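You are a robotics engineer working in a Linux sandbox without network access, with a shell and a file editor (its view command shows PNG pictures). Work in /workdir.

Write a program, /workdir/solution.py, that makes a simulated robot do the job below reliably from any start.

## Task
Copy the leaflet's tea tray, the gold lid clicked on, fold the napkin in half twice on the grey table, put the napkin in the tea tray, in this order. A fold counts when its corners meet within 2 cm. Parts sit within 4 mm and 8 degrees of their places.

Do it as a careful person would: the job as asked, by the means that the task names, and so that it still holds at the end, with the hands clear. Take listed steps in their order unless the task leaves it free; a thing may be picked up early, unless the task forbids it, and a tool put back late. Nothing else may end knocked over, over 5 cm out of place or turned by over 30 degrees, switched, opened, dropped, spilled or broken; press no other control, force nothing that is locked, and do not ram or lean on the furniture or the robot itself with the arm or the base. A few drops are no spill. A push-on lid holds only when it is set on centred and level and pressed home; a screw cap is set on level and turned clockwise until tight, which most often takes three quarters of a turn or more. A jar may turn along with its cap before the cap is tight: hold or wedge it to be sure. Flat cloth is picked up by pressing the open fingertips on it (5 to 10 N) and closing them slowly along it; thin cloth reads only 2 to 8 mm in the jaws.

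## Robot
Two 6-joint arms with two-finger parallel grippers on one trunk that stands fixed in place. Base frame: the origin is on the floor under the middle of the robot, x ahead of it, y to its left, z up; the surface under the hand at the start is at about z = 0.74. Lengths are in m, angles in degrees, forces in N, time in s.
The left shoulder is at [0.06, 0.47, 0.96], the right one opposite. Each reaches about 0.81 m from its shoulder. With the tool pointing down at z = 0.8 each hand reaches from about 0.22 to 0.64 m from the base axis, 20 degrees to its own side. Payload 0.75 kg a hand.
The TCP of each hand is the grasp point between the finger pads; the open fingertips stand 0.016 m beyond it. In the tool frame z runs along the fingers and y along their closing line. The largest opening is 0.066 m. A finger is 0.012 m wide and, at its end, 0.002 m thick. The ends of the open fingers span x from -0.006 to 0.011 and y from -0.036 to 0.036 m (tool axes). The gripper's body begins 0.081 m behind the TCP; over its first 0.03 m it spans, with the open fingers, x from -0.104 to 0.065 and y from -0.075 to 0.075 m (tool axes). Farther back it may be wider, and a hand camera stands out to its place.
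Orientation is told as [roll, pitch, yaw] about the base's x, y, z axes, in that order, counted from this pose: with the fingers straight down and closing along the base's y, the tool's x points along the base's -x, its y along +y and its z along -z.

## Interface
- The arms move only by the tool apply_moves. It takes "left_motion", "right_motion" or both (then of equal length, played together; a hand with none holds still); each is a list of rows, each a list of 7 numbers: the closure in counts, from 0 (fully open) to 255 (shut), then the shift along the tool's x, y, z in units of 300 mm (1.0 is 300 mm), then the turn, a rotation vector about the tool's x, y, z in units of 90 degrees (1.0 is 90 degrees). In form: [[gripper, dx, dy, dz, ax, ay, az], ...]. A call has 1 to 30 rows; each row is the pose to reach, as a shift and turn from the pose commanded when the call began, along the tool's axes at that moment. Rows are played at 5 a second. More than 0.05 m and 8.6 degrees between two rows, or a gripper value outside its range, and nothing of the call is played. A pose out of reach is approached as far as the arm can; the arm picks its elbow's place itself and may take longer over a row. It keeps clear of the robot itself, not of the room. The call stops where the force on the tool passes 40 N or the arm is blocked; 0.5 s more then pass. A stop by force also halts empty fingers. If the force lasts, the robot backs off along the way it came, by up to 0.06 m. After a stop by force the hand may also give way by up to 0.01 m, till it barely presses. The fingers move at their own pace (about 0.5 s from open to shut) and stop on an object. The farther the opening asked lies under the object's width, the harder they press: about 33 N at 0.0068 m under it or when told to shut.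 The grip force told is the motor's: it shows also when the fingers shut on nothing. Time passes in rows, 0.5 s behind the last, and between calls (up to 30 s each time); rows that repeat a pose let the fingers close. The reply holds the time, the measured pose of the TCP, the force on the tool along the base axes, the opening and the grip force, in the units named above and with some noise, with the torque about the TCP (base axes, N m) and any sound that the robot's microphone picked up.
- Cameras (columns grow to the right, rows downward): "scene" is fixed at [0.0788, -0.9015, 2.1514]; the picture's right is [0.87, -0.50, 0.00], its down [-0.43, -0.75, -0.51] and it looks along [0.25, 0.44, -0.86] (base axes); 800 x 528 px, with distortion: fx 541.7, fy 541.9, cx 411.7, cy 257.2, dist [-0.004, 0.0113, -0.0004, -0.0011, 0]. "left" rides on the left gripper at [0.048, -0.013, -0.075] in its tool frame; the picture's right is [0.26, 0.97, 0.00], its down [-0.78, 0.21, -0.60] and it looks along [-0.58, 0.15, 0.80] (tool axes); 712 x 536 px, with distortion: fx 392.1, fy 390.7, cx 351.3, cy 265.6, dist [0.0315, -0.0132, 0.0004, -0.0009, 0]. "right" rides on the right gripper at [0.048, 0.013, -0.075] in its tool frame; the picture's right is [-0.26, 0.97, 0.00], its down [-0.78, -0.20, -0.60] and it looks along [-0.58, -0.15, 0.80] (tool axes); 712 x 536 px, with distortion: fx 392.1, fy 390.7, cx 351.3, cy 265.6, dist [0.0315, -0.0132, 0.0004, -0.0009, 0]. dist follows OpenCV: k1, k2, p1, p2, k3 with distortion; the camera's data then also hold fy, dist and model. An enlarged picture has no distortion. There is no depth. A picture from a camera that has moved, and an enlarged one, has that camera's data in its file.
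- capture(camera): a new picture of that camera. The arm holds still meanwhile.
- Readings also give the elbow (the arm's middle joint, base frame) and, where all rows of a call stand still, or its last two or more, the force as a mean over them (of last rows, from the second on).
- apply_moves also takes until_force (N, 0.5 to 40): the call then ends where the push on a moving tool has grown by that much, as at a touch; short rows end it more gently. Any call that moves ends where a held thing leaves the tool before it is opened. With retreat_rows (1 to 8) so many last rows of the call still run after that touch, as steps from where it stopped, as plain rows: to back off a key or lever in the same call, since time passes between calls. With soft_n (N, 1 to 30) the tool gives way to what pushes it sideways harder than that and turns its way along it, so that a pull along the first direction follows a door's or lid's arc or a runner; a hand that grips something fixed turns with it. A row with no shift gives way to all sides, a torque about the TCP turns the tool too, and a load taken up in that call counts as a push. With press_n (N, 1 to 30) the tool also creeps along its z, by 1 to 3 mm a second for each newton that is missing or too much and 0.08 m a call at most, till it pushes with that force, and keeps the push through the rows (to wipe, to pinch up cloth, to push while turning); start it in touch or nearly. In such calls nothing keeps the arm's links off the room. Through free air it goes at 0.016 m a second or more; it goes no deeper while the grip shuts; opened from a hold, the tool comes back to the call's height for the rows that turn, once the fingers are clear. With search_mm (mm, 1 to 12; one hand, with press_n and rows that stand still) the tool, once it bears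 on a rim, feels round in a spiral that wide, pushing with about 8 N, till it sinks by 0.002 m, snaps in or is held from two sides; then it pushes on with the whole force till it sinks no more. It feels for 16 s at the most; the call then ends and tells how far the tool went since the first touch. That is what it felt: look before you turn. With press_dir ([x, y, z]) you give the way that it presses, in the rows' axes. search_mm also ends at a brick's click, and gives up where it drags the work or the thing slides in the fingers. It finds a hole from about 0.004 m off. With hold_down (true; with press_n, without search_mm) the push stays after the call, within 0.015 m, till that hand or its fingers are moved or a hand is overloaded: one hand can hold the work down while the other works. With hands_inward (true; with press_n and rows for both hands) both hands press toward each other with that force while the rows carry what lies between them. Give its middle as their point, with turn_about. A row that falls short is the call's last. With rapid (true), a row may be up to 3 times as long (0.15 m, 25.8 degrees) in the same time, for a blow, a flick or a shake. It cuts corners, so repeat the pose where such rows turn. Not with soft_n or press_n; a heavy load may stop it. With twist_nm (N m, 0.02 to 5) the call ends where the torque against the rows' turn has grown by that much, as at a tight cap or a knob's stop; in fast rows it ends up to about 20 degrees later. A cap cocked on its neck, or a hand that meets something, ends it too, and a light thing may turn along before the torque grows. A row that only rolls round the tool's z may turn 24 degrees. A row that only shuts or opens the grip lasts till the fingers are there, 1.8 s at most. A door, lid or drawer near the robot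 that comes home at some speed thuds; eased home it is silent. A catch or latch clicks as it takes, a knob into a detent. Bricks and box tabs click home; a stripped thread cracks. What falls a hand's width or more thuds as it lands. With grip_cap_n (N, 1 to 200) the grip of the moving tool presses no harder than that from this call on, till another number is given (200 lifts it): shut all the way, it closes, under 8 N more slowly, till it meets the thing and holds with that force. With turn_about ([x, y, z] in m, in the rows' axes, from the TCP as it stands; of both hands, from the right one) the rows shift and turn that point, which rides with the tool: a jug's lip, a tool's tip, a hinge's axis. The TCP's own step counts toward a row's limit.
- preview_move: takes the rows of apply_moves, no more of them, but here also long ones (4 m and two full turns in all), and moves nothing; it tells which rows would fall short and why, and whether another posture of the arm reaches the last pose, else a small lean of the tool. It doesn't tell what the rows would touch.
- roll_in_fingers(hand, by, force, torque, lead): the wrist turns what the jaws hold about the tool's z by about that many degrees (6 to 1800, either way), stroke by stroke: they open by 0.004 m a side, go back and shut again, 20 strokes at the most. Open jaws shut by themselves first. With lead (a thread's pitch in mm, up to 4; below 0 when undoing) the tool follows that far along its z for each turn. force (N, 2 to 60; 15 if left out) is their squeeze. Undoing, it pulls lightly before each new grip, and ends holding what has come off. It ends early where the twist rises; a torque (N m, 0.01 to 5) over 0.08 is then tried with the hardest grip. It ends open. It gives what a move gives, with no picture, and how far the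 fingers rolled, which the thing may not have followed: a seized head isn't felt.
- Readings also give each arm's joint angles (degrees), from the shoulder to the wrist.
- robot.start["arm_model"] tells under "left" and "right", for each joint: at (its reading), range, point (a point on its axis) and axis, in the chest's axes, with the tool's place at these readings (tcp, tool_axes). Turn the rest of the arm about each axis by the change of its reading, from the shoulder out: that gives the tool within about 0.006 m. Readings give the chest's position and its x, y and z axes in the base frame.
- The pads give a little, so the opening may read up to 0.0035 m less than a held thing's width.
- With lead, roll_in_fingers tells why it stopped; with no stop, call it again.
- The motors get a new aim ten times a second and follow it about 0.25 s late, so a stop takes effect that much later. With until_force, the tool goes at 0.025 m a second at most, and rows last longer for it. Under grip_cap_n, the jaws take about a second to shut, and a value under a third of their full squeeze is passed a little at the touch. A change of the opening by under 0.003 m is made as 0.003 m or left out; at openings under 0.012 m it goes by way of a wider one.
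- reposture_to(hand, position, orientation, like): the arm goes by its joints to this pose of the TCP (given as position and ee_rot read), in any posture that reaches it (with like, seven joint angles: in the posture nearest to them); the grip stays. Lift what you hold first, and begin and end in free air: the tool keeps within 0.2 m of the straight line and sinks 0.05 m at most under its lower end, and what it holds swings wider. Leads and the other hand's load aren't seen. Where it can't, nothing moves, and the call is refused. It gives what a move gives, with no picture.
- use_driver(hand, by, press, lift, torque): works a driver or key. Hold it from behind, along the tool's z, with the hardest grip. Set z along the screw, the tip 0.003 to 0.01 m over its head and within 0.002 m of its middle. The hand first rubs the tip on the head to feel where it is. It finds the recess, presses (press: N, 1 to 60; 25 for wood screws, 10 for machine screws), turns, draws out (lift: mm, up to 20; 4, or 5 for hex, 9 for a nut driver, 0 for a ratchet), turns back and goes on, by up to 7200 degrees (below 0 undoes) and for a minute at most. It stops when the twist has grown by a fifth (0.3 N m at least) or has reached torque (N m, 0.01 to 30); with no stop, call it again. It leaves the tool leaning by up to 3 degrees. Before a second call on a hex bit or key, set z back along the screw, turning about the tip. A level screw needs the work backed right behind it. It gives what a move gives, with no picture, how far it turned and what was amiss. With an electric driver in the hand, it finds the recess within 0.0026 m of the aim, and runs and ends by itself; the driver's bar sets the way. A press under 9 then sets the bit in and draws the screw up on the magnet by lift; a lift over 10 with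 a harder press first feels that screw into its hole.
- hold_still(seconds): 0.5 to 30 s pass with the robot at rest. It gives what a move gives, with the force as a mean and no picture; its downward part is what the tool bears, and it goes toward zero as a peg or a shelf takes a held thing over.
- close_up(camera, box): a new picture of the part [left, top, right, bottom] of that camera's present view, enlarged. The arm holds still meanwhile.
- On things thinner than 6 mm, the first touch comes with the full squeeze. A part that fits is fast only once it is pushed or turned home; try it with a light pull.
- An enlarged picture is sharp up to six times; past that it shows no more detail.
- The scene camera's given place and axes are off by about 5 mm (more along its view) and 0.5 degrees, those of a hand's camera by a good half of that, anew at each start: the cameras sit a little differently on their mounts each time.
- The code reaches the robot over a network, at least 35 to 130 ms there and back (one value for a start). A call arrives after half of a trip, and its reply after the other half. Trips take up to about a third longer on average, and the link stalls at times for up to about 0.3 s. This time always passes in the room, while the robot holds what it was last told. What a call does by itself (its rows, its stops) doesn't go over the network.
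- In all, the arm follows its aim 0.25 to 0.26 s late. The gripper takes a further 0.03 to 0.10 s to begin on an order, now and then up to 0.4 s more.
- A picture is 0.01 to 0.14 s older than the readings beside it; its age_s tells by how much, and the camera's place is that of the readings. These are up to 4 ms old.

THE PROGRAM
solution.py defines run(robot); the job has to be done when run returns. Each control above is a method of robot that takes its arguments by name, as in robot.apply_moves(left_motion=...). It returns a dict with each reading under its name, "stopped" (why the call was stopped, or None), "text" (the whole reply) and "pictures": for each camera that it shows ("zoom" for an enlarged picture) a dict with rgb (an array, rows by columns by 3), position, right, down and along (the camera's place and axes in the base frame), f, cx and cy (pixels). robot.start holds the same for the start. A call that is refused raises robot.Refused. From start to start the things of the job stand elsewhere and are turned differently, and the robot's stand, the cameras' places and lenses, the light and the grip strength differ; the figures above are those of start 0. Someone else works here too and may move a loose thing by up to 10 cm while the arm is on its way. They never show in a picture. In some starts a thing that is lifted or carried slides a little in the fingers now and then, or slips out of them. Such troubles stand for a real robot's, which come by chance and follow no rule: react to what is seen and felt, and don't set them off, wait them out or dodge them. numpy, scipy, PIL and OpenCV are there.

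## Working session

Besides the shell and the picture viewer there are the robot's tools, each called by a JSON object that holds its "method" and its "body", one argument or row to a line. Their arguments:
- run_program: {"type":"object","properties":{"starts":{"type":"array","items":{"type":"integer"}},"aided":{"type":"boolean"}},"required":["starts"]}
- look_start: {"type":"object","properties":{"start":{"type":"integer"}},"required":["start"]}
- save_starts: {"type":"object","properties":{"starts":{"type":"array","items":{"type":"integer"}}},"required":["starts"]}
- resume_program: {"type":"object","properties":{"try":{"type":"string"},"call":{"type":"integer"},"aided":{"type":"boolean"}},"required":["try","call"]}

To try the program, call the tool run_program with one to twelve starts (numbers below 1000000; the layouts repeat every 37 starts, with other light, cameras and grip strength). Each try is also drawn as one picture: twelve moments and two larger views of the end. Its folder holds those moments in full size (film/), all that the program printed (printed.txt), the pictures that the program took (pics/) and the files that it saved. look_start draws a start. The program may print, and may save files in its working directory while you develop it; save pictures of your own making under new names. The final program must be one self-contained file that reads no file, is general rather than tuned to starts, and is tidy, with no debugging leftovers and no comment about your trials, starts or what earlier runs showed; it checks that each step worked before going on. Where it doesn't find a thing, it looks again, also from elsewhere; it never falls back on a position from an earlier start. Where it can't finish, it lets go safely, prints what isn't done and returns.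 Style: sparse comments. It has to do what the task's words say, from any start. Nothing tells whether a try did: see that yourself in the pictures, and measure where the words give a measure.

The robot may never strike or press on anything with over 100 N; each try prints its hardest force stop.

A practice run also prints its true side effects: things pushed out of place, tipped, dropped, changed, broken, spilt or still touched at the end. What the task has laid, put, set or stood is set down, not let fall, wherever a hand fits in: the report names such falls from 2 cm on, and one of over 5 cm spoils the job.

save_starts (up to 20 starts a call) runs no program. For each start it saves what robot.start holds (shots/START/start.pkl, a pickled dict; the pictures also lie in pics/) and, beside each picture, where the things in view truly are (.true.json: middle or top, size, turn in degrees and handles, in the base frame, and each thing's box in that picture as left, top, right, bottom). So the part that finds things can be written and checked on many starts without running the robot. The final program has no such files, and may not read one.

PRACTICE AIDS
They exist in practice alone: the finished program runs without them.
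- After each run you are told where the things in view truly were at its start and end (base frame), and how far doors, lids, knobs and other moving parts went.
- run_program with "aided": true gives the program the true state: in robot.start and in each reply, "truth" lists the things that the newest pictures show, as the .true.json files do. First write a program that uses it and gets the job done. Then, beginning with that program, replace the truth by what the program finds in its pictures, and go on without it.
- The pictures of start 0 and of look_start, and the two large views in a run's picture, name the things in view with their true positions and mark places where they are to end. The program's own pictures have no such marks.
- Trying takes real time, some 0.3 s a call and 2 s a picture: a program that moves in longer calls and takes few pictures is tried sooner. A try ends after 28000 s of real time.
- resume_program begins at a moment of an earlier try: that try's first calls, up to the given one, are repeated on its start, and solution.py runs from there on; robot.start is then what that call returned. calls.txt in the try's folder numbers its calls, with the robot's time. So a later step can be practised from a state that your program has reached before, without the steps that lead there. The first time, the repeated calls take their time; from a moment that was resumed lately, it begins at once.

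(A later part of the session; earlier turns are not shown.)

```bash
cd /workdir; cat src/a_kin.py src/c_arm.py
```

```text
import cv2
import numpy as np
from scipy.optimize import least_squares
from scipy.spatial.transform import Rotation

UP = np.array([0.0, 0.0, 1.0])
DOWN_AXES = np.diag([-1.0, 1.0, -1.0])
SHOULDER = {"left": np.array([0.06, 0.47, 0.96]), "right": np.array([0.06, -0.47, 0.96])}
UPPER_ARM, FOREARM, HAND = np.array([0.0595, 0.0, 0.3]), 0.3, 0.2
JOINT_LOW = np.radians([-170, -100, 14, -170, 8, -170])
JOINT_HIGH = np.radians([170, 68, 172, 170, 122, 170])
REACH, FULL_OPENING = 0.598, 0.066
BIAS_SPREAD = 0.03
STIFFNESS = np.array([216.0, 216, 216, 72, 72, 72])
PINCH = np.array([0.0035, 0.0, 0.015])


class Trouble(Exception):
    """A step did not work."""


def norm(v):
    return np.linalg.norm(v, axis=-1)


def unit(v):
    return v / (norm(v)[..., None] + 1e-12)


def at(xy, z):
    return np.array([xy[0], xy[1], z])


def cross(a, b):
    return a[..., 0] * b[..., 1] - a[..., 1] * b[..., 0]


def compose(outer, inner):
    return outer[0] + outer[1] @ inner[0], outer[1] @ inner[1]


def relative(frame, pose):
    return frame[1].T @ (pose[0] - frame[0]), frame[1].T @ pose[1]


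def swing(a, b):
    """The shortest turn that takes direction a to b."""
    normal = np.cross(a, b)
    return turn(unit(normal if norm(normal) > 1e-9 else np.array([1.0, 0, 0])) * np.arctan2(norm(normal), a @ b))


def axes_about(axis):
    return swing(UP, axis)


def turn(vector):
    return cv2.Rodrigues(np.asarray(vector, float))[0]


def turn_vector(matrix):
    return Rotation.from_matrix(matrix).as_rotvec()


def about_y(a):
    return turn([0, a, 0])


def about_z(a):
    return turn([0, 0, a])


def hand_axes(heading, lean=0.0, spin=0.0):
    """Tool axes with the fingers leaning from straight down toward the heading (degrees)."""
    a, b, c = np.radians([heading, lean, spin])
    return about_z(a) @ about_y(-b) @ about_z(c) @ DOWN_AXES


def forward(side, q):
    upper = about_z(q[0]) @ about_y(q[1])
    fore = upper @ about_y(q[2])
    axes = fore @ about_z(q[3]) @ about_y(q[4]) @ about_z(q[5])
    return SHOULDER[side] + upper @ UPPER_ARM + FOREARM * fore[:, 2] + HAND * axes[:, 2], axes


def joint_axes(side, q):
    """A point on each joint's axis, and the axes."""
    frames = [about_z(q[0])]
    for about, angle in zip((about_y, about_y, about_z, about_y, about_z), q[1:]):
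        frames.append(frames[-1] @ about(angle))
    elbow = SHOULDER[side] + frames[1] @ UPPER_ARM
    wrist = elbow + FOREARM * frames[2][:, 2]
    return np.array([SHOULDER[side]] * 2 + [elbow] * 2 + [wrist] * 2), np.array([f[:, i] for f, i in zip(frames, (2, 1, 1, 2, 1, 2))])


def inverse(side, place, axes):
    wrist = place - HAND * axes[:, 2] - SHOULDER[side]
    span, upper, crook = norm(wrist), norm(UPPER_ARM), np.arctan2(UPPER_ARM[0], UPPER_ARM[2])
    rise = np.arccos(np.clip((upper ** 2 + span ** 2 - FOREARM ** 2) / (2 * upper * span), -1, 1))
    bend = np.arccos(np.clip((span ** 2 - upper ** 2 - FOREARM ** 2) / (2 * upper * FOREARM), -1, 1))
    q = [np.arctan2(wrist[1], wrist[0]), np.arctan2(norm(wrist[:2]), wrist[2]) - rise - crook, bend + crook]
    m = (about_z(q[0]) @ about_y(q[1] + q[2])).T @ axes
    return np.array(q + [np.arctan2(m[1, 2], m[0, 2]), np.arccos(np.clip(m[2, 2], -1, 1)), np.arctan2(m[2, 1], -m[2, 0])])


def joint_slack(q):
    """How far each joint's aim lies from the joint under gravity, and the half width of its friction band."""
    upper, fore, hand = np.sin([q[1] + 0.196, q[1] + q[2], q[1] + q[2] + q[4]])
    shoulder = 0.92 * upper + 0.6 * fore + 0.14 * hand
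    sag = [0, -shoulder, -0.6 * fore - 0.1 * hand, 0, -0.4 * hand, 0]
    band = [0.26, 0.1 + 0.57 * abs(shoulder), 0.52, 0.2, 0.2, 0.35]
    return np.radians(sag), np.radians(band)


def hand_points(opening):
    """Points on the outside of the fingers, the camera and the gripper's body, in the tool frame."""
    points = []
    for s in (0, 0.006, 0.012, 0.02, 0.03, 0.04, 0.052, 0.065, 0.08):
        for x in np.linspace(-0.0012 - 0.36 * s, 0.0086 + 0.205 * s, 3):
            points += [(x, side * (opening / 2 + y), 0.015 - s) for side in (1, -1) for y in (0.1 * s, 0.0023 + 0.42 * s)]
    points += [(x, y, -0.07) for x in (0.035, 0.05, 0.065) for y in (-0.03, -0.01, 0.01, 0.03)]
    points += [(x, y, -0.081) for x in np.linspace(-0.104, 0.03, 7) for y in np.linspace(-0.075, 0.075, 7)]
    points += [(0.065, y, z) for y in np.linspace(-0.06, 0.06, 5) for z in (-0.081, -0.11, -0.14)]
    return np.array(points)


def body_points(kind):
    a, z = (g.ravel() for g in np.meshgrid(np.linspace(0, 2 * np.pi, 12, endpoint=False), np.linspace(0, kind.height, 4)))
    return np.c_[kind.radius * np.cos(a), kind.radius * np.sin(a), z]


class Arm:
    """One arm, moved in calibrated coordinates, with its joints' sag and friction fed forward."""

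    STILL = np.radians([0.025, 0.025, 0.035, 0.08, 0.08, 0.25])

    def __init__(self, robot, readings, side):
        self.robot, self.readings, self.side = robot, readings, side
        self.shoulder, self.outward = SHOULDER[side], 1 if side == "left" else -1
        s = self.outward
        sight = np.array([[0.256 * s, 0.967, 0], [-0.7755, 0.205 * s, -0.597], [-0.577, 0.153 * s, 0.802]]).T
        self.camera = np.array([0.048, -0.013 * s, -0.075]), turn(turn_vector(sight))
        self.bias = np.zeros(6)
        self.greys, self.grey = [], np.array([145.0, 150.0, 150.0])
        self.grip, self.held = 0.0, None
        self.aim, self.synced = None, False
        self.guess_aim()
        camera, share = View(robot.start["pictures"][side], self).fit_camera()
        if share > 0.6:
            self.camera = camera
        self.first = View(robot.start["pictures"][side], self)
        self.room = cv2.distanceTransform(self.first.clear.astype(np.uint8), cv2.DIST_L2, 3)

    def read(self, name):
        return self.readings[f"{self.side}_{name}"]

    def joints(self):
        axes = Rotation.from_euler("xyz", self.read("ee_rot"), degrees=True).as_matrix() @ DOWN_AXES
        return inverse(self.side, np.array(self.read("position")), axes)

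    def pose(self):
        return forward(self.side, self.joints() + self.bias)

    def bearing(self, place):
        return np.degrees(np.arctan2(place[1] - self.shoulder[1], place[0] - self.shoulder[0]))

    def span(self, place, axes):
        return norm(place - HAND * axes[:, 2] - self.shoulder)

    def reaches(self, place, axes, margin=0.0):
        if self.span(place, axes) > REACH - margin:
            return False
        q = inverse(self.side, place, axes)
        return bool(np.all(q > JOINT_LOW + 8 * margin) and np.all(q < JOINT_HIGH - 8 * margin))

    def drawn_in(self, place, axes):
        """The pose, pulled toward the shoulder if it is out of reach."""
        inward = at(unit((self.shoulder - place + HAND * axes[:, 2])[:2]), 0)
        for _ in range(300):
            if self.span(place, axes) < REACH - 0.001 and inverse(self.side, place, axes)[1] < JOINT_HIGH[1]:
                break
            place = place + 0.001 * inward
        return place, axes

    def tilted(self, tips, axes, toward, margin=0.004):
        """The fingertips' pose, tilted toward a direction as little as the reach needs."""
        pivot = np.cross(UP, at(toward, 0))
        turned = (turn(pivot * np.radians(angle)) @ axes for angle in sorted(range(-60, 61), key=abs))
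        return tips, next((t for t in turned if self.reaches(tips - t @ PINCH, t, margin)), axes)

    def margins(self, pose, points):
        """How far the points would show from the picture's border and the open fingers, at their own distance."""
        eye, axes = compose(pose, self.camera)
        local = (points - eye) @ axes
        spots = local[:, :2] / np.maximum(local[:, 2:], 0.01) * self.first.f + self.first.centre
        columns, rows = np.clip(spots, 0, np.array(self.room.shape[::-1]) - 1).astype(int).T
        return self.room[rows, columns] * norm(local) / self.first.f

    def note(self, reply):
        if "out of reach" in reply["text"]:
            reply["stopped"] = reply["stopped"] or "a pose was out of reach"
        self.readings.update(reply)
        return reply

    def look(self):
        view = View(self.robot.capture(camera=self.side)["pictures"][self.side], self)
        view.note_grey()
        return view

    def guess_aim(self):
        q = self.joints()
        self.aim, self.synced = q + joint_slack(q)[0], False

    def resync(self):
        """Makes the commanded pose known again; only in free air."""
        if self.synced:
            return
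        self.guess_aim()
        place, axes = forward(self.side, self.aim)
        angles = Rotation.from_matrix(axes @ DOWN_AXES).as_euler("xyz", degrees=True)
        try:
            self.note(self.robot.reposture_to(hand=self.side, position=place.tolist(), orientation=angles.tolist(),
                                              like=self.read("joint angles")))
            self.synced = True
        except self.robot.Refused:
            pass

    def line(self, stops, step=0.036, start=None):
        """Poses along straight lines through the stops, one a row, slowing down at each stop."""
        place, axes = start or self.pose()
        poses = []
        for i, (goal, goal_axes) in enumerate(stops):
            rotation = turn_vector(goal_axes @ axes.T)
            count = int(np.ceil(max(norm(goal - place) / step, np.degrees(norm(rotation)) / 6.5) + 1e-6))
            shares = np.arange(1, count + 1) / count
            if norm(goal - place) / count > (0.004 if i == len(stops) - 1 else 0.016):
                shares = np.r_[0.35 / count, shares[:-1], 1 - 0.4 / count, 1 - 0.1 / count, 1]
            poses += [self.drawn_in(place + s * (goal - place), turn(s * rotation) @ axes) for s in shares]
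            place, axes = goal, goal_axes
        return poses

    def aims_for(self, poses, trim=False):
        q = self.joints()
        sag, band = joint_slack(q)
        lead = self.aim - q - sag
        excess = (lead - np.clip(lead, -band, band)) * trim
        aims, anchor, lead = [], q, np.zeros(6)
        for place, axes in poses:
            goal = inverse(self.side, place, axes) - self.bias
            moving = abs(goal - anchor) > self.STILL
            lead = np.where(moving, np.sign(goal - anchor), lead)
            anchor = np.where(moving, goal, anchor)
            sag, band = joint_slack(goal)
            aims.append(goal + sag + band * lead + excess * (excess * lead > 0))
        return aims

    def row_for(self, aim):
        shift, axes = relative(forward(self.side, self.aim), forward(self.side, aim))
        return [self.grip, *(shift / 0.3).tolist(), *(turn_vector(axes) / (np.pi / 2)).tolist()]

    def move(self, *stops, step=0.036, **options):
        return play({self: self.aims_for(self.line(stops, step))}, **options)

    def settle(self, place, axes, within=0.0007, tries=4):
        for _ in range(tries):
            if norm(self.pose()[0] - place) < within and norm(turn_vector(axes @ self.pose()[1].T)) < 0.012:
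                break
            play({self: self.aims_for(self.line([(place, axes)], 0.012), trim=True)})

    def pressing_aim(self, force):
        """The aim at which the fingertips press straight down from where they are, driven by the shoulder alone."""
        q = self.joints()
        points, pivots = joint_axes(self.side, q + self.bias)
        sag, band = joint_slack(q)
        return q + sag - force * np.cross(pivots, self.tips() - points)[:, 2] / STIFFNESS + band * [0, 1, 0, 0, 0, 0]

    def tips(self):
        place, axes = self.pose()
        return place + axes @ PINCH

    def relax(self):
        """Stops pressing on whatever the hand touches."""
        q = self.joints()
        return play({self: [q + joint_slack(q)[0]]})

    def open_to(self, opening):
        self.grip = float(np.clip(255 * (1 - opening / FULL_OPENING), 0, 255))

    def set_opening(self, opening, **options):
        self.open_to(opening)
        return play({self: [self.aim]}, **options)

    def feel(self, rows, **options):
        """Plays rows under force control, after which the commanded pose is no longer known."""
        reply = self.note(self.robot.apply_moves(**{f"{self.side}_motion": rows}, **options))
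        self.guess_aim()
        return reply


def play(plans, **options):
    """Plays joint aims, a row each, for one arm or both."""
    arms = list(plans)
    steps = [np.array([arm.aim for arm in arms])]
    for i in range(max(len(aims) for aims in plans.values())):
        last, aims = steps[-1], np.array([plans[arm][min(i, len(plans[arm]) - 1)] for arm in arms])
        for count in range(1 + int(abs(aims - last).max() / 0.3), 99):
            between = np.linspace(last, aims, count + 1)
            changes = [relative(forward(arm.side, a[k]), forward(arm.side, b[k])) for k, arm in enumerate(arms) for a, b in zip(between, between[1:])]
            if all(norm(shift) < 0.047 and norm(turn_vector(axes)) < 0.14 for shift, axes in changes):
                break
        steps += list(between[1:])
    for begin in range(1, len(steps), 30):
        reply = send({arm: [aims[i] for aims in steps[begin:begin + 30]] for i, arm in enumerate(arms)}, **options)
        if reply["stopped"]:
            break
    return reply


def send(plans, openings=None, **options):
    """One call with the joint aims as they are, and with an opening for each row if these are given."""
    rows = {f"{arm.side}_motion": [] for arm in plans}
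    for arm, aims in plans.items():
        for i, aim in enumerate(aims):
            if openings is not None:
                arm.open_to(openings[i])
            rows[f"{arm.side}_motion"].append(arm.row_for(aim))
    reply = arm.note(arm.robot.apply_moves(**rows, **options))
    for arm, aims in plans.items():
        arm.aim = aims[-1]
        if reply["stopped"]:
            arm.guess_aim()
    return reply


def glide(stops, step):
    """Takes the fingertips of one hand, or of both in step, through stops: {arm: (fingertips, axes)}."""
    now = {arm: (arm.tips(), arm.pose()[1]) for arm in stops[0]}
    poses = {arm: [] for arm in now}
    for stop in stops:
        turns = {arm: turn_vector(stop[arm][1] @ now[arm][1].T) for arm in now}
        count = 1 + int(max(max(norm(stop[arm][0] - now[arm][0]) / step, np.degrees(norm(turns[arm])) / 4) for arm in now))
        shares = np.arange(1, count + 1) / count
        if stop is stops[-1]:
            shares = np.r_[shares[:-1], 1 - 0.4 / count, 1 - 0.1 / count, 1]
        for arm, (tips, axes) in now.items():
            for share in shares:
                turned = turn(share * turns[arm]) @ axes
                poses[arm].append(arm.drawn_in(tips + share * (stop[arm][0] - tips) - turned @ PINCH, turned))
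        now = stop
    return play({arm: arm.aims_for(poses[arm]) for arm in poses})


def press(forces):
    """Presses the fingertips straight down where they touch."""
    aims = {arm: arm.pressing_aim(force) for arm, force in forces.items()}
    return play({arm: [*np.linspace(arm.aim, aim, 4)[1:], aim] for arm, aim in aims.items()})
```

```bash
cd /workdir; cat src/e_cloth.py
```

```text
CLOTH_Z, CELL, INSET = TABLE_Z + 0.002, 0.002, 0.022
CLOTH_AREA = (0.12, -0.68), (0.82, 0.42)
X, Y = np.eye(2)


def turned(vector, degrees):
    return about_z(np.radians(degrees))[:2, :2] @ vector


def heading_of(vector):
    return np.degrees(np.arctan2(vector[1], vector[0]))


def orange(view, colours):
    """Above 0 on the napkin."""
    tones = np.log((colours + 5) / (view.arm.grey + 5))
    return np.minimum(tones[..., 0] - tones[..., 2] - 0.5, tones[..., 0] - tones[..., 1] - 0.1)


def edge_beyond(view, point, out, z, span=0.008):
    """How far beyond the point the cloth ends, or None if that does not show."""
    steps = np.arange(-0.02, 0.02, 0.0004)
    points = point + np.linspace(-span, span, 9)[:, None, None] * turned(out, 90) + steps[:, None] * out
    pixels = view.project(np.dstack([points, np.full(points.shape[:2], z)]))
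    cloth, shown = orange(view, view.sample(pixels)) > 0, view.shows(pixels)
    ends = cloth[:, :-1] & ~cloth[:, 1:] & shown[:, :-1] & shown[:, 1:]
    found = [steps[np.flatnonzero(line)[-1]] + 0.0002 for line in ends if line.any()]
    return np.median(found) if len(found) > 2 else None


class Outline:
    """The napkin's outline on the table, gathered from pictures."""

    def __init__(self, tray):
        self.tray, self.votes = tray, 0
        self.rim, self.unseen = np.zeros((0, 2)), np.zeros((0, 2))

    def add(self, view, z=CLOTH_Z):
        points, colours, shown = view.from_above(z, *CLOTH_AREA, CELL)
        cloth, rays = orange(view, colours) > 0, unit(view.eye - points)
        for lift in (0, TRAY_HEIGHT):
            cloth &= np.any(abs((points + rays * lift / rays[..., 2:] - self.tray.place) @ self.tray.axes[:, :2]) > TRAY_HALF + 0.004, 2)
        shown &= rays[..., 2] > 0.5
        self.votes = self.votes + np.where(cloth, 1, -1) * shown * (rays[..., 2] / norm(view.eye - points)) ** 3
        blobs = cv2.morphologyEx((self.votes > 0).astype(np.uint8), cv2.MORPH_OPEN, np.ones((3, 3)))
        contours = cv2.findContours(blobs, cv2.RETR_EXTERNAL, cv2.CHAIN_APPROX_NONE)[0]
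        contours = [c for c in contours if points[c[:, 0, 1], c[:, 0, 0], 0].min() < 0.62]
        if contours:
            columns, rows = max(contours, key=cv2.contourArea)[:, 0].T
            self.rim = points[rows, columns, :2]
            self.unseen = self.rim[cv2.dilate((self.votes == 0).astype(np.uint8), np.ones((5, 5)))[rows, columns] > 0]

    def corners(self):
        """Near right, far right, far left and near left."""
        angle = np.radians((cv2.minAreaRect(self.rim.astype(np.float32))[2] + 45) % 90 - 45)
        diagonals = box_corners((-1, -1), (1, 1)) @ about_z(angle)[:2, :2].T
        return self.rim[np.argmax(self.rim @ diagonals.T, 0)]

    def corner_near(self, corner, middle):
        near = self.rim[norm(self.rim - corner) < 0.04]
        found = near[np.argmax(near @ (corner - middle))] if len(near) else None
        return None if found is None or np.any(norm(self.unseen - found) < 0.008) else found


class Napkin:
    """Folds the napkin and lays it in the tray."""

    def __init__(self, bench):
        self.bench, self.arms, self.left, self.right = bench, bench.arms, bench.left, bench.right
        self.floor = {arm: CLOTH_Z for arm in self.arms}

    def look_at(self, arm, points, heading, outline):
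        """Adds a picture that shows the points, from as near and as steep as can be."""
        points, best = np.c_[points, [CLOTH_Z] * len(points)], None
        middle = points.mean(0)
        for distance in (0.16, 0.2, 0.25, 0.3, 0.36, 0.42):
            for swivel in range(-120, 121, 15):
                pose = self.bench.view_pose(arm, middle, distance, swivel)
                if pose and self.bench.free(pose):
                    rays = compose(pose, arm.camera)[0] - points
                    cost = 200 * max(0.025 - arm.margins(pose, points).min(), 0) + 5 * (norm(rays) ** 2 / rays[:, 2]).max()
                    cost += abs(arm.bearing(middle) + swivel - heading) / 150
                    if best is None or cost < best[0]:
                        best = cost, pose
        if best:
            arm.open_to(FULL_OPENING)
            self.bench.travel(arm, best[1])
            arm.resync()
            outline.add(arm.look())
        return outline

    def survey(self, points, outline=None):
        """Looks at the given points, then wherever the outline is still unseen."""
        outline, points = outline or Outline(self.bench.tray), list(points)
        for _ in range(9):
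            if not points:
                if len(outline.rim) and len(outline.unseen) < 6:
                    return outline
                near = (norm(outline.unseen[:, None] - outline.unseen) < 0.08).sum(1)
                points = [outline.unseen[np.argmax(near)]] if len(near) else [np.random.uniform((0.3, -0.2), (0.6, 0.2))]
            point = at(points.pop(0), CLOTH_Z)
            arm, other = self.arms[::1 if point[1] > 0 else -1]
            self.bench.park(other)
            arm.open_to(FULL_OPENING)
            poses = (self.bench.view_pose(arm, point, distance, swivel) for distance in (0.36, 0.25) for swivel in (0, 30, -30))
            self.bench.travel(arm, next((pose for pose in poses if pose), self.bench.rest_pose(arm)))
            outline.add(arm.look())
        raise Trouble("the napkin's outline was not found")

    def above(self, poses, height):
        return {arm: (at(point, self.floor[arm] + height), axes) for arm, (point, axes) in poses.items()}

    def approach(self, poses, opening, height=0.035):
        for arm, (tips, axes) in self.above(poses, height).items():
            arm.open_to(opening)
            self.bench.travel(arm, (tips - axes @ PINCH, axes))
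            arm.resync()

    def touch_down(self, poses, forces):
        glide([self.above(poses, 0.009)], 0.01)
        for arm, (tips, axes) in self.above(poses, 0.006).items():
            arm.settle(tips - axes @ PINCH, axes, 0.001, 2)
        glide([self.above(poses, 0.001)], 0.003)
        press({arm: forces[arm] for arm in poses})

    def lift(self, arms, height, shift=(0, 0)):
        glide([self.above({arm: (arm.tips()[:2] + shift, arm.pose()[1]) for arm in arms}, height)], 0.007)
        for arm in arms:
            arm.resync()

    @staticmethod
    def work_jaws(forces, opening, still=(0, 0), pace=0.0052):
        """Slowly moves the pressed fingertips to an opening. The finger that lies toward `still` stays where it is."""
        for _ in range(5):
            start = max(arm.read("opening") for arm in forces)
            end = max(opening, 0.014)
            widths = np.r_[np.linspace(start, end, 2 + int(abs(start - end) / pace)) if abs(start - end) > 0.004 else [], opening]
            shifts = (start - np.r_[widths[1:], opening]) / 2 + 0.002 * np.sign(start - opening)
            poses = {arm: forward(arm.side, arm.aim) for arm in forces}
            plans = {arm: [inverse(arm.side, place + shift * at(still, 0), axes) for shift in shifts] for arm, (place, axes) in poses.items()}
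            if not send(plans, widths)["stopped"]:
                break
            for arm in forces:
                arm.open_to(min(other.read("opening") for other in forces))
            press(forces)
        for arm in forces:
            arm.open_to(opening)

    def side_axes(self, arm, point, along, lean):
        """Axes for closing along a direction with the hand leaning in from its own side, by as much more as the reach needs."""
        for more in range(0, 24, 2):
            axes = hand_axes(heading_of(along) - 90 * arm.outward, lean + more)
            if arm.reaches(at(point, CLOTH_Z) - axes @ PINCH, axes, 0.007):
                break
        return axes

    def side_corners(self, arm, corners, along):
        """The two corners on the hand's side, as that hand sees them from close by."""
        expected, heading = corners[2:] if arm is self.left else corners[:2], heading_of(along) - 90 * arm.outward
        outline, found = self.look_at(arm, expected, heading, Outline(self.bench.tray)), []
        for corner in expected:
            seen = outline.corner_near(corner, corners.mean(0))
            if seen is None:
                seen = self.look_at(arm, [corner], heading, Outline(self.bench.tray)).corner_near(corner, corners.mean(0))
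            if seen is None or norm(seen - corner) > 0.025:
                raise Trouble("the napkin is not where it was")
            found.append(seen)
        LOG('  corners', arm.side, ((found - expected) * 1000).round().tolist())
        return np.array(found)

    def pinch_midline(self, corners):
        along, poses = unit(corners[1] + corners[2] - corners[0] - corners[3]), {}
        for arm in self.arms:
            self.bench.park(arm)
        for arm in self.arms:
            point = self.side_corners(arm, corners, along).mean(0) - 0.015 * arm.outward * turned(along, 90)
            poses[arm] = point, self.side_axes(arm, point, along, 14)
        self.approach(poses, 0.053, 0.03)
        forces = dict.fromkeys(self.arms, 7)
        self.touch_down(poses, forces)
        self.work_jaws(forces, 0)
        for arm, (_, axes) in poses.items():
            self.floor[arm] = arm.tips()[2] - 0.001 - 0.005 * abs(axes[2, 0])
        LOG('PINCH 1', [(arm.read('opening'), round(self.floor[arm], 4)) for arm in self.arms])
        return poses

    def fold_once(self, poses, crease, y):
        """Lifts the napkin by its midline till both halves hang, and lays them down away from the robot."""
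        half = norm(self.left.tips() - self.right.tips()) / 2
        self.lift(self.arms, 0.02)
        glide([{arm: arm.tilted(at(arm.tips(), TABLE_Z + 0.187), poses[arm][1], X) for arm in self.arms}], 0.012)

        def pose(ahead, height, tilt=0.0):
            return {arm: arm.tilted(np.array([crease - 0.215 + ahead, y + arm.outward * half, self.floor[arm] + height]),
                                    about_y(np.radians(tilt)) @ hand_axes(-90 * arm.outward, 14), -X) for arm in self.arms}

        way = np.array([(0, 0.165), (0.085, 0.151), (0.125, 0.122), (0.17, 0.072), (0.215, 0.014)])
        glide([pose(0, 0.185), pose(*way[0])], 0.012)
        run = np.r_[0, np.cumsum(norm(np.diff(way, axis=0)))]
        marks = np.r_[np.linspace(0, run[-1] - 0.012, 1 + int(np.ceil((run[-1] - 0.012) / 0.04)))[1:], run[-1] - 0.003, run[-1]]
        stops = [pose(np.interp(s, run, way[:, 0]), np.interp(s, run, way[:, 1]), 8 * max(2 * s / run[-1] - 1, 0)) for s in marks]
        send({arm: arm.aims_for([arm.drawn_in(tips - axes @ PINCH, axes) for tips, axes in (stop[arm] for stop in stops)]) for arm in self.arms}, rapid=True)
        send({arm: [arm.aim] for arm in self.arms}, [0.018])
        glide([pose(0.239, 0.018, 8), pose(0.243, 0.04)], 0.008)
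        for arm in self.arms:
            arm.open_to(FULL_OPENING)
            arm.resync()

    def spin(self, middle, across, goal, angle, radius, thickness):
        """Turns the cloth on the table with a fingertip of each hand, the left one toward `across` from its middle."""
        def pose(share, height):
            poses = {}
            for arm in self.arms:
                point = middle + share * (goal - middle) + arm.outward * (radius + 0.004 * min(4 * share, 1)) * turned(across, share * angle)
                heading = 0.35 * (heading_of(across) + share * angle - 90) - 70 * arm.outward
                poses[arm] = arm.tilted(at(point, self.floor[arm] + thickness + height), hand_axes(heading, 24), turned(X, arm.bearing(point)))
            return poses

        self.approach(pose(0, 0), 0)
        glide([pose(0, 0.008)], 0.012)
        glide([pose(0, -0.005)], 0.004)
        glide([pose(share, -0.005) for share in np.arange(1, 17) / 16], 0.016)
        self.withdraw()

    def withdraw(self):
        self.lift(self.arms, 0.04)
        for arm in self.arms:
            arm.open_to(FULL_OPENING)
        glide([{arm: (arm.tips() + [0, 0.05 * arm.outward, 0.05], arm.pose()[1]) for arm in self.arms}], 0.025)
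        for arm in self.arms:
            self.bench.park(arm)

    def see_strip(self, middle):
        outline = self.look_at(self.right, middle + box_corners((0, -0.09), (0.18, 0.09)), 60, Outline(self.bench.tray))
        self.look_at(self.right, middle + box_corners((-0.18, -0.09), (-0.02, 0)), 90, outline)
        self.bench.park(self.right)
        self.look_at(self.left, middle + box_corners((-0.18, 0), (-0.02, 0.09)), -90, outline)
        return self.survey([], outline)

    def pinch_end(self, corners, along):
        """Pinches both layers at the strip's near corners: one fingertip rubs the very edge toward the other."""
        across, opening = turned(along, 90), V['op']
        edges = {self.left: corners[3] - INSET * across, self.right: corners[0] + 0.016 * across}
        insets, forces = {self.left: V['e'], self.right: 0.003}, {self.left: V['F'], self.right: 9}
        for attempt in range(3):
            poses = {arm: (edge + (insets[arm] + opening / 2) * along, self.side_axes(arm, edge, along, 26)) for arm, edge in edges.items()}
            self.approach(poses, opening, 0.022)
            for arm, (point, axes) in poses.items():
                view = arm.look()
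                shift = -(edge_beyond(view, edges[arm], -along, self.floor[arm]) or 0.0) * along
                if arm is self.left:
                    shift += (edge_beyond(view, point + INSET * across, across, self.floor[arm]) or 0.0) * across
                LOG('  edge', arm.side, (shift * 1000).round(1))
                edges[arm], poses[arm] = edges[arm] + shift, (point + shift, axes)
            for again in (True, True, False):
                self.touch_down(poses, forces)
                for arm, (point, axes) in list(poses.items()):
                    inset = edge_beyond(arm.look(), arm.tips()[:2] - along * arm.read("opening") / 2, -along, self.floor[arm], 0.016)
                    LOG('  pressed', arm.side, 'seen', inset and round(inset * 1000, 1), 'roll %.1f' % np.degrees(arm.pose()[1][2, 1] * np.sign(arm.pose()[1][:2, 1] @ along)))
                    poses[arm] = point + 0.6 * (insets[arm] - (inset or 0)) * along, axes
                    if not again or inset is None or abs(inset - insets[arm]) < (0.0018 if arm is self.left else 0.0025):
                        del poses[arm]
                if not poses:
                    break
                self.lift(list(poses), 0.012)
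            GAPS('2 pressed')  #D
            self.work_jaws(forces, 0, along, 0.004)
            view = self.left.look()
            behind = self.left.tips()[:2] - np.linspace(0.018, 0.03, 5)[:, None, None] * along + np.linspace(-0.006, 0.004, 5)[:, None] * across
            pixels = view.project(np.dstack([behind, np.full((5, 5), self.floor[self.left])]))
            left_behind = np.mean((orange(view, view.sample(pixels)) > 0) & view.shows(pixels))
            LOG('PINCH 2', [arm.read('opening') for arm in self.arms], 'behind', left_behind, view.shows(pixels).mean()); REL(self.left)
            if left_behind < 0.25 and all(arm.read("opening") > 0.0008 for arm in self.arms):
                return
            self.work_jaws(forces, opening, along, 0.004)
            self.lift(self.arms, 0.022)
        raise Trouble("the napkin's end could not be pinched")

    def far_corner(self, arm, along):
        outline = Outline(self.bench.tray)
        outline.add(arm.look())
        ahead = outline.rim[(outline.rim - arm.tips()[:2]) @ along > 0.03]
        if not len(ahead):
            raise Trouble("the napkin's far end does not show")
        return ahead[np.argmax(ahead @ turned(along, 45 * arm.outward))]

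    def fold_again(self, corners):
        """Raises the strip's near end, which draws the far end nearer, and carries it over to the far end."""
        along = unit(corners[1] + corners[2] - corners[0] - corners[3])
        self.pinch_end(corners, along)
        self.lift(self.arms, 0.016, 0.004 * along)
        starts = {arm: arm.tips()[:2] for arm in self.arms}
        width = norm(starts[self.left] - starts[self.right])

        def pose(points, ahead, height, tilt=0.0):
            axes = {arm: turn(at(turned(along, 90), 0) * np.radians(tilt)) @ hand_axes(heading_of(along) - 90 * arm.outward, 26) for arm in self.arms}
            return {arm: arm.tilted(at(points[arm] + ahead * along, self.floor[arm] + height), axes[arm], along) for arm in self.arms}

        glide([pose(starts, 0, 0.06), pose(starts, -0.01, 0.155)], 0.01)
        glide([pose(starts, 0.09, 0.125)], 0.012)
        far = {arm: self.far_corner(arm, along) for arm in self.arms}
        GAPS('2 mid'); REL(self.left); LOG('  far', [(far[a] * 1000).round().tolist() for a in self.arms], FAR())  #D
        across = unit(far[self.left] - far[self.right] + 2 * width * turned(along, 90))
        along = turned(across, -90)
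        goal = far[self.left] - INSET * across - 0.038 * along
        goals = {self.left: goal, self.right: goal - width * across}
        glide([pose(goals, -0.04, 0.07, V['tilt'] / 2), pose(goals, -0.008, 0.03, V['tilt']), pose(goals, 0, 0.015, V['tilt'])], 0.012)
        self.left.look(); GAPS('2 laid'); LOG('  tips', [((a.tips()[:2] - goals[a]) * 1000).round().tolist() for a in self.arms], [a.read('wrist_force') for a in self.arms]); REL(self.left)  #D
        send({arm: [arm.aim] for arm in self.arms}, [V['rel']])
        self.left.look()  #D
        glide([pose(goals, V['sweep'], 0.015, V['tilt']), pose(goals, V['sweep'], 0.05, V['tilt'] / 2)], 0.006)
        self.left.look(); GAPS('2 free')  #D
        for arm in self.arms:
            arm.open_to(0)
            arm.resync()
        starts = {self.left: goals[self.left] - 0.004 * across, self.right: goals[self.right] + 0.008 * across}
        glide([pose(starts, -0.026, 0.05), pose(starts, -0.026, 0.005)], 0.01)
        forces = dict.fromkeys(self.arms, 3)
        press(forces)
        self.work_jaws(forces, FULL_OPENING, -along)
        self.lift(self.arms, 0.04)
        self.left.look(); GAPS('2 spread')  #D
        self.withdraw()
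        return far[self.left] - 0.086 * along - 0.082 * across, along

    def put_in_tray(self, outline):
        """Draws the folded napkin by its last crease over the rim into the basin."""
        arm, tray, corners, depth = self.right, self.bench.tray, outline.corners(), 0.04
        along = unit(corners[1] - corners[0])
        inward, crease = turned(along, 90), corners[:2].mean(0)
        band = (outline.rim[abs((outline.rim - crease) @ along) < 0.02] - crease) @ inward
        point = crease + (np.median(band[band < 0.08]) + depth / 2 - 0.008) * inward
        poses = {arm: (point, turn(at(along, 0) * np.radians(2)) @ hand_axes(heading_of(along), 20))}
        self.approach(poses, depth + 0.016)
        self.touch_down({arm: poses[arm]}, {arm: 5})
        arm.look(); GAPS('3 pressed')  #D
        self.work_jaws({arm: 5}, 0, inward)
        LOG('PINCH 3', arm.read('opening')); arm.look(); GAPS('3 pinched')  #D
        self.lift([arm], 0.02)
        self.lift([arm], 0.038, -0.01 * inward)
        basin = tray.place + tray.axes @ at(BASIN.mean(0), 0)

        def pose(y, height, roll):
            return {arm: (basin + tray.axes @ [0, y, height], turn(np.radians([roll, 0, 0])) @ hand_axes(0, 8))}

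        end = depth - 0.105
        glide([pose(min(TRAY_HALF[1] + 0.03, arm.tips()[1] - basin[1] - 0.05), 0.04, 15), pose(TRAY_HALF[1] - 0.06, 0.045, 15)], 0.01)
        arm.look(); GAPS('3 rim')  #D
        glide([pose(end + 0.04, 0.038, 15), pose(end, 0.02, 30)], 0.01)
        arm.look(); GAPS('3 laid')  #D
        arm.set_opening(0.018)
        glide([pose(end - depth, 0.035, 30), pose(end - depth - 0.01, 0.08, 20)], 0.008)
        arm.open_to(FULL_OPENING)
```

```bash
cd /workdir; cat src/d_job.py
```

```text
PARTS_AREA = (0.2, 0.0), (0.84, 0.66)


def clearance(points, things):
    """The least distance from points to the things, taken as cylinders."""
    least = 1.0
    for thing in things:
        offsets = points - thing.place
        z = offsets @ thing.axis
        out = np.sqrt(np.maximum((offsets ** 2).sum(-1) - z ** 2, 0)) - thing.kind.radius
        up = np.maximum(z - thing.kind.height, -z)
        least = min(least, np.where((out > 0) & (up > 0), np.hypot(out, up), np.maximum(out, up)).min())
    return least


class Held:
    """A part in the fingers, with its pose in the tool frame."""

    def __init__(self, kind, local):
        self.kind, self.local = kind, local

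    def seen_from(self, tool):
        fit = Fit(*compose(tool, self.local))
        fit.kind = self.kind
        return fit

    def tool_for(self, place, axis, axes):
        """The tool's pose, as near the given axes as can be, that stands the part on a place."""
        axes = swing(axes @ self.local[1][:, 2], axis) @ axes
        return place - axes @ self.local[0], axes


class Bench:
    """The two arms and what they know of the table."""

    def __init__(self, robot):
        readings = dict(robot.start)
        self.left, self.right = self.arms = [Arm(robot, readings, side) for side in ("left", "right")]
        self.tray = Thing(None)
        self.loose, self.placed, self.landmarks = [], [], [self.tray]

    def calibrate(self):
        calibrate(self.arms, self.landmarks)

    def doubt(self, arm):
        """How far the tilt of the arm's camera may be off."""
        count = sum(1 if thing.kind else 3 for thing in self.landmarks for look in thing.looks if look[0] is arm)
        return 0.05 if count < 8 else 0.02

    def obstacles(self, but=None):
        return [thing for thing in self.loose + self.placed if thing is not but]

    def free(self, pose):
        """Whether the open hand at that pose keeps off the things, the tray and the robot's own body."""
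        points = pose[0] + hand_points(FULL_OPENING) @ pose[1].T
        over_tray = np.all(abs((points - self.tray.place) @ self.tray.axes[:, :2]) < TRAY_HALF + 0.01, 1)
        return clearance(points, self.obstacles()) > 0.01 and np.all(points[over_tray, 2] > TABLE_Z + TRAY_HEIGHT + 0.01) and points[:, 0].min() > 0.165

    def route(self, arm, goal, margin=0.014):
        """The lowest way to a pose, up, across and down, that keeps the hand and its load off everything."""
        start, points = arm.pose(), hand_points(FULL_OPENING if arm.held is None else arm.read("opening"))
        if arm.held:
            points = np.vstack([points, arm.held.local[0] + body_points(arm.held.kind) @ arm.held.local[1].T])
        across = np.cross(unit(at(goal[0] - start[0], 0)), UP)
        middle = turn(turn_vector(goal[1] @ start[1].T) / 2) @ start[1]
        for lift in np.arange(0, 0.2, 0.015):
            for aside in (0, 0.05, -0.05, 0.1, -0.1):
                lows = [TABLE_Z + TRAY_HEIGHT * (p[1] < -0.1) + 0.012 - (points @ axes.T)[:, 2].min() + lift for p, axes in (start, goal)]
                ends = [(at(p, max(p[2], *lows)), axes) for p, axes in (start, goal)]
                stops = [ends[0]] + [((ends[0][0] + ends[1][0]) / 2 + aside * across, middle)] * bool(aside) + [ends[1]]
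                poses = arm.line(stops[1:], 0.02, stops[0])
                if all(arm.reaches(*pose) and pose[0][0] > 0.23 for pose in poses):
                    if clearance(np.vstack([p + points @ axes.T for p, axes in poses[1:-1] or poses]), self.obstacles()) > margin:
                        return stops[int(norm(ends[0][0] - start[0]) < 0.002):] + [goal] * bool(norm(ends[1][0] - goal[0]) > 1e-6)
        return None

    def travel(self, arm, goal):
        stops = self.route(arm, goal) or self.route(arm, goal, 0.002)
        if stops is None:
            stops = [(at(arm.pose()[0], max(arm.pose()[0][2], 0.95)), arm.pose()[1]), self.rest_pose(arm, 0.97),
                     (at(goal[0], max(goal[0][2], 0.95)), goal[1]), goal]
        reply = arm.move(*stops)
        self.check_hold(arm)
        if reply["stopped"]:
            raise Trouble(f"the {arm.side} arm was stopped on its way: {reply['stopped']}")

    def check_hold(self, arm):
        if arm.held and arm.read("opening") < arm.held.kind.width * 0.6 - 0.004:
            name, arm.held = arm.held.kind.name, None
            raise Trouble(f"the {name} slipped out")

    @staticmethod
    def rest_pose(arm, z=0.95):
        return np.array([0.42, 0.33 * arm.outward, z]), hand_axes(-20 * arm.outward)

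    def park(self, arm):
        if arm.pose()[0][1] * arm.outward < 0.25:
            self.travel(arm, self.rest_pose(arm))

    @staticmethod
    def view_pose(arm, point, distance, swivel=0):
        """A pose from which the point shows clear of the fingers, from as straight above as the arm can."""
        ray = unit(np.array([0.002, 0, 0.06]) - arm.camera[0])
        for lean in range(-18, 50, 4):
            axes = hand_axes(arm.bearing(point) + swivel, lean)
            place = point - axes @ (arm.camera[0] + distance * ray)
            if arm.reaches(place, axes, 0.01) and place[0] > 0.24:
                return place, axes
        return None

    def notice(self, view, low, high):
        """Enters the loose parts that a picture shows within an area."""
        doubt = self.doubt(view.arm)
        wanted = list(PARTS)
        for thing in self.placed + [view.arm.held] * bool(view.arm.held):
            wanted.remove(thing.kind)
        seen = []
        for fit in view.find_parts(dict.fromkeys(wanted), low, high, doubt, self.placed):
            if any(norm((fit.place - thing.place)[:2]) < 0.035 for thing in self.placed):
                continue
            same = [thing for thing in self.loose if thing.kind is fit.kind and thing not in seen]
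            same.sort(key=lambda thing: norm((thing.place - fit.place)[:2]))
            known = same and any(look[0] is view.arm for look in same[0].looks)
            if same and norm((same[0].place - fit.place)[:2]) < (0.004 + 1.6 * doubt * norm(fit.place - view.eye) + 0.015 * (not known)):
                thing = same[0]
            else:
                if same and len(same) + sum(thing.kind is fit.kind for thing in seen) >= wanted.count(fit.kind):
                    self.loose.remove(same[0])
                thing = Thing(fit.kind)
                self.loose.append(thing)
                self.landmarks.append(thing)
            thing.seen(view, fit)
            seen.append(thing)
        self.calibrate()
        return seen

    def search(self, arm, low, high, found, distance=0.36):
        """Looks over an area, from the pose that shows most that is unseen, till found() or all is seen."""
        cells = np.array([(x, y, TABLE_Z + 0.02) for x in np.arange(low[0], high[0], 0.025) for y in np.arange(low[1], high[1], 0.025)])
        need = np.ones(len(cells))
        poses = [self.view_pose(arm, cell, distance, swivel) for cell in cells[::11] for swivel in (-35, 0, 35)]
        poses = [pose for pose in poses if pose]
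        steep = [unit(compose(pose, arm.camera)[0] - cells)[:, 2] for pose in poses]
        shown = [(arm.margins(pose, cells) > 0.03) * np.clip(3 * sine - 1.6, 0, 0.9) for pose, sine in zip(poses, steep)]
        for _ in range(10):
            if found() or not poses:
                break
            gains = np.array(shown) @ need
            best = int(np.argmax(gains))
            if gains[best] < 4:
                break
            need *= 1 - shown.pop(best)
            self.travel(arm, poses.pop(best))
            self.notice(arm.look(), low, high)
        return found()

    def find_tray(self):
        arm = self.right
        for point in ((0.45, -0.38), (0.5, -0.28), (0.5, -0.5), (0.38, -0.2), (0.58, -0.4)):
            self.travel(arm, self.view_pose(arm, at(point, TABLE_Z), 0.38))
            view = arm.look()
            fit = view.find_tray(self.doubt(arm))
            if fit and fit.share > 0.6 and fit.count > 200:
                self.tray.seen(view, fit)
                self.calibrate()
                break
        else:
            raise Trouble("the tray was not found")
        for offset, distance, swivel in (((0.08, -0.06), 0.22, -30), ((0.08, 0.09), 0.2, 25)):
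            pose = self.view_pose(arm, self.tray.place + self.tray.axes @ at(offset, TRAY_HEIGHT), distance, swivel)
            if pose:
                self.travel(arm, pose)
                self.see_tray(arm.look(), 2)

    def see_tray(self, view, slack=1.0):
        things = self.obstacles() + ([view.arm.held.seen_from(view.tool)] if view.arm.held else [])
        mark = self.tray.axes.T @ (view.tool[0] - self.tray.place) * [1, 1, 0]

        def edges(place, axes, eye):
            return tray_edges(place - axes @ mark, axes, eye)

        spread = np.array([0.003, 0.003, 0.002, 0.008, 0.008, 0.01]) * slack
        fit = view.fit(edges, self.tray.place + self.tray.axes @ mark, self.tray.axes, spread, things, TRAY_TINT)
        fit.place = fit.place - fit.axes @ mark
        if fit.share < 0.45 or fit.count < 30:
            return None
        if fit.count > 100:
            self.tray.seen(view, fit)
            self.calibrate()
        return fit

    @staticmethod
    def grasp_pose(kind, place, heading, lean):
        axes = hand_axes(heading, lean)
        return place + max(kind.grasp, 0.003 + 0.006 * abs(np.sin(np.radians(lean)))) * UP - axes @ PINCH, axes

    def grasp_costs(self, arm, kind, place, lean, opening, things):
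        """For each heading at which the hand can hold the part at that place: (cost, heading)."""
        points, costs = hand_points(opening), []
        for swivel in range(-120, 121, 10):
            tool, axes = self.grasp_pose(kind, place, arm.bearing(place) + swivel, lean)
            if arm.reaches(tool, axes, 0.008) and arm.reaches(tool + 0.04 * UP, axes, 0.004):
                hand = tool + points @ axes.T
                room = clearance(np.vstack([hand, hand + 0.025 * UP, hand - 0.03 * axes[:, 2]]), things)
                if room > 0.001 and hand[points[:, 2] < 0, 2].min() > TABLE_Z + 0.008:
                    tight = max(0.016 - room, 0) / 0.003
                    straight = max(0.45 - inverse(arm.side, tool, axes)[4], 0) / 0.1
                    stretch = max(arm.span(tool, axes) - 0.57, 0) / 0.015
                    costs.append((tight ** 2 + straight ** 2 + stretch ** 2 + (swivel / 60) ** 2, arm.bearing(place) + swivel))
        return costs

    def plan(self, arm, thing, goals):
        """The lean and headings with which the arm takes the part and sets it on one of the goals (place, cost)."""
        kind, things, best = thing.kind, self.obstacles(thing), None
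        for lean in (0, 5, 10, 15, 20, 25, 30, 35, 40, 45, 50):
            if best and best[0] < (lean / 14) ** 2:
                break
            takes = self.grasp_costs(arm, kind, thing.place, lean, min(kind.width + 0.02, FULL_OPENING), things)
            for place, cost in goals if takes else ():
                near = [other for other in things if norm((other.place - place)[:2]) > 0.01]
                for put, heading in self.grasp_costs(arm, kind, place, lean, kind.width + 0.006, near):
                    total = (lean / 14) ** 2 + min(takes)[0] + cost + put
                    if best is None or total < best[0]:
                        best = total, lean, min(takes)[1], place, heading
        return best and best[1:]

    def spots(self, arm, thing):
        """Free places between the arms where a part can wait for the other hand, with their costs."""
        other, spots = self.arms[arm is self.left], []
        for x in (0.36, 0.39, 0.42, 0.46):
            for y in (-0.06, -0.03, 0.0, 0.03):
                place = np.array([x, y, TABLE_Z])
                room = clearance(place[None] + 0.005 * UP, self.obstacles(thing))
                inside = self.napkin_depth(place)
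                if room > 0.07 and abs(inside) > 0.035:
                    stretch = max(norm((place - other.shoulder)[:2]) - 0.55, 0) / 0.025
                    spots.append((place + 0.0015 * (inside > 0) * UP, stretch ** 2 + max(0.13 - room, 0) * 30))
        return spots

    def napkin_depth(self, place):
        corners = self.napkin
        return min(cross(unit(b - a), place[:2] - a) for a, b in zip(corners, np.roll(corners, -1, 0)))

    def see_held(self, view, slack=1.0):
        held = view.arm.held
        guess = held.seen_from(view.tool)
        fit = view.fit_part(held.kind, guess.place, guess.axis, np.array([0.002, 0.002, 0.002, 0.04, 0.04, 0]) * slack)
        if fit.share < 0.5 and slack < 2:
            return self.see_held(view, 3)
        if fit.share > 0.4:
            held.local = relative(view.tool, (fit.place, fit.axes))
        LOG(f"   held {held.kind.name} share {fit.share:.2f} n {fit.count} at {np.round(held.local[0] * 1000, 1)} tilt {np.round(np.degrees(fit.axis[:2]), 1)}")
        return fit.share > 0.4

    def take(self, arm, thing, goals):
        """Picks the part up, and returns the goal and the hand's axes for setting it down."""
        kind = thing.kind
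        arm.open_to(FULL_OPENING)
        for _ in range(4):
            plan = self.plan(arm, thing, goals)
            if not plan:
                raise Trouble(f"the {arm.side} hand cannot get at the {kind.name}")
            lean, heading, goal, goal_heading = plan
            tool, axes = self.grasp_pose(kind, thing.place, heading, lean)
            back = max(kind.height - kind.grasp + 0.022, 0.04)
            above = back * UP - 0.03 * at(axes[:, 2], 0) - 0.012 * axes[:, 0]
            self.travel(arm, arm.drawn_in(tool + above, axes))
            arm.resync()
            view = arm.look()
            expected = thing.place
            seen = self.notice(view, expected[:2] - 0.13, expected[:2] + 0.13)
            same = [other for other in seen if other.kind is kind and (other is thing or thing not in self.loose)]
            if not same:
                self.loose = [other for other in self.loose if other is not thing]
                raise Trouble(f"the {kind.name} is not where it was")
            thing = same[0]
            LOG(f"  take {kind.name} {arm.side} lean {lean} heading {heading:.0f} off {np.round((thing.last_seen()[0] - expected) * 1000, 1)}")
            if norm((thing.place - expected)[:2]) < 0.012:
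                break
        else:
            raise Trouble(f"the {kind.name} does not stay put")
        place = thing.last_seen()[0]
        tool, axes = self.grasp_pose(kind, place, heading, lean)
        arm.open_to(kind.width + 0.02)
        over = tool + (kind.height - kind.grasp + 0.005) * UP
        arm.move((over, axes), step=0.015)
        arm.settle(over, axes, 0.0015, 2)
        arm.move((tool, axes), step=0.012)
        arm.settle(tool, axes, 0.0012, 2)
        LOG(f"   miss {np.round(axes.T @ (arm.pose()[0] - tool) * 1000, 1)}")
        local = relative(arm.pose(), (place, np.eye(3)))
        arm.set_opening(0)
        self.loose.remove(thing)
        LOG(f"   opening {arm.read('opening')} force {arm.read('finger_force')}")
        if abs(arm.read("opening") + 0.0015 - kind.width) > 0.005:
            arm.set_opening(kind.width + 0.02)
            arm.move((tool + above, axes), step=0.015)
            raise Trouble(f"the grasp missed the {kind.name}")
        arm.held = Held(kind, (local[0] - [0, (local[0] + local[1][:, 2] * kind.grasp)[1], 0], local[1]))
        arm.move((tool + 0.015 * UP, axes), step=0.01)
        self.check_hold(arm)
        return goal, hand_axes(goal_heading, lean)

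    def let_go(self, arm, extra):
        """Opens a little, and lifts the hand clear of the part."""
        kind, (place, axes) = arm.held.kind, arm.pose()
        arm.relax()
        arm.set_opening(kind.width + extra)
        arm.held = None
        arm.move((place + (kind.height - kind.grasp + 0.008) * UP, axes), step=0.012)
        arm.open_to(FULL_OPENING)
        arm.move((place + max(kind.height - kind.grasp + 0.03, 0.045) * UP - 0.03 * at(axes[:, 2], 0) - 0.012 * axes[:, 0], axes))
        arm.resync()

    def set_down(self, arm, place, axes):
        held = arm.held
        tool, axes = held.tool_for(place, UP, axes)
        self.travel(arm, (tool + 0.016 * UP, axes))
        self.see_held(arm.look())
        tool, axes = held.tool_for(place, UP, axes)
        arm.move((tool + 0.006 * UP, axes), (tool - 0.005 * UP, axes), step=0.004)
        self.check_hold(arm)
        LOG(f"   set down {np.round((arm.pose()[0] - tool) * 1000, 1)} F {arm.read('wrist_force')}")
        thing = Thing(held.kind)
        thing.place = at(held.seen_from(arm.pose()).place, TABLE_Z)
        self.let_go(arm, 0.014)
        self.loose.append(thing)
        self.landmarks.append(thing)
        self.notice(arm.look(), place[:2] - 0.05, place[:2] + 0.05)

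    def seat(self, arm, seat, drop, axes):
        """Sets the held part into its seat, given in the tray's frame, which it enters by drop."""
        held, tray = arm.held, (self.tray.place, self.tray.axes)
        tool, axes = held.tool_for(tray[0] + tray[1] @ seat, UP, axes)
        self.travel(arm, (tool + (drop + 0.014) * UP, axes))
        for gap in (0.005, 0.003, 0.003):
            view = arm.look()
            self.see_held(view)
            fit = self.see_tray(view)
            LOG(f"   tray {fit and (round(fit.share, 2), fit.count, np.round((fit.place + fit.axes @ seat - tray[0] - tray[1] @ seat) * 1000, 1))}")
            if fit:
                local = relative(view.tool, (fit.place, fit.axes))
                tray = compose(arm.pose(), local)
            tool, axes = held.tool_for(tray[0] + tray[1] @ seat, UP, axes)
            miss = held.seen_from(arm.pose()).place - tray[0] - tray[1] @ seat
            LOG(f"   over seat {np.round(miss * 1000, 1)}")
            if gap < 0.005 and norm(miss[:2]) < 0.001:
                break
            arm.settle(tool + (drop + gap) * UP, axes, 0.0006)
            self.check_hold(arm)
        arm.move((tool - 0.004 * UP, axes), step=0.003)
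        self.check_hold(arm)
        LOG(f"   seated {np.round((arm.pose()[0] - tool) * 1000, 1)} F {arm.read('wrist_force')}")
        if arm.pose()[0][2] - tool[2] > drop / 2:
            reply = arm.feel([[arm.grip] + [0] * 6] * 3, press_n=10, search_mm=4, press_dir=(axes.T @ -UP).tolist())
            LOG(f"   searched {np.round((arm.pose()[0] - tool) * 1000, 1)} {reply['stopped']} | {reply['text'][-300:]}")
        if held.kind is GOLD_LID:
            reply = arm.feel([[arm.grip] + [0] * 6] * 10, press_n=26, press_dir=(axes.T @ -UP).tolist())
            LOG(f"   pressed {np.round((arm.pose()[0] - tool) * 1000, 1)} {reply['stopped']} | {reply['text'][-300:]}")
        self.let_go(arm, 0.008)
        thing = Thing(held.kind, TABLE_Z + seat[2])
        thing.place = self.tray.place + self.tray.axes @ seat
        self.placed.append(thing)
        view = arm.look()
        fit = view.fit_part(held.kind, tray[0] + tray[1] @ seat, UP, [0.002, 0.002, 0.003, 0.05, 0.05, 0], self.obstacles(thing) if held.kind in (CUP, POT, CADDY) else ())
        tray = self.see_tray(view)
        if tray:
            top = tray.axes.T @ (fit.place + fit.axes @ thing.mark - tray.place) - thing.mark
            LOG(f"   after share {fit.share:.2f} off {np.round((top - seat) * 1000, 1)} tilt {np.round(np.degrees(tray.axes.T @ fit.axis)[:2], 1)}")
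            thing.seat = at(top, seat[2])
        else:
            thing.seat = seat
        return thing

    def install(self, kind, seat, drop):
        for _ in range(6):
            try:
                def found():
                    return [thing for thing in self.loose if thing.kind is kind]
                if not found() and not self.search(self.left, *PARTS_AREA, found):
                    raise Trouble(f"the {kind.name} was not found")
                thing = min(found(), key=lambda thing: thing.place[1])
                goals = [(self.tray.place + self.tray.axes @ seat, 0)]
                if norm((thing.place - self.right.shoulder)[:2]) < 0.64 and self.plan(self.right, thing, goals):
                    self.park(self.left)
                    return self.seat(self.right, seat, drop, self.take(self.right, thing, goals)[1])
                self.park(self.right)
                self.set_down(self.left, *self.take(self.left, thing, self.spots(self.left, thing)))
            except Trouble as trouble:
                print(trouble)
        raise Trouble(f"the {kind.name} is not in its place")

    def lay_tray(self):
        floor = TRAY_HEIGHT - SOCKET_DEPTH
        cup = self.install(CUP, at(SOCKETS[0], floor), SOCKET_DEPTH)
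        self.install(CUP, at(SOCKETS[1], floor), SOCKET_DEPTH)
        self.install(STRAINER, cup.seat + 0.028 * UP, 0.026)
        pot = self.install(POT, at(SOCKETS[2], floor), SOCKET_DEPTH)
        caddy = self.install(CADDY, at(SOCKETS[3], floor), SOCKET_DEPTH)
        self.install(POT_LID, pot.seat + 0.068 * UP, 0.007)
        self.install(GOLD_LID, caddy.seat + 0.056 * UP, 0.011)

    def begin(self):
        for arm in self.arms:
            arm.resync()
        self.find_tray()
        self.search(self.left, *PARTS_AREA, lambda: len(self.loose) == len(PARTS) and self.doubt(self.left) < 0.03)
```

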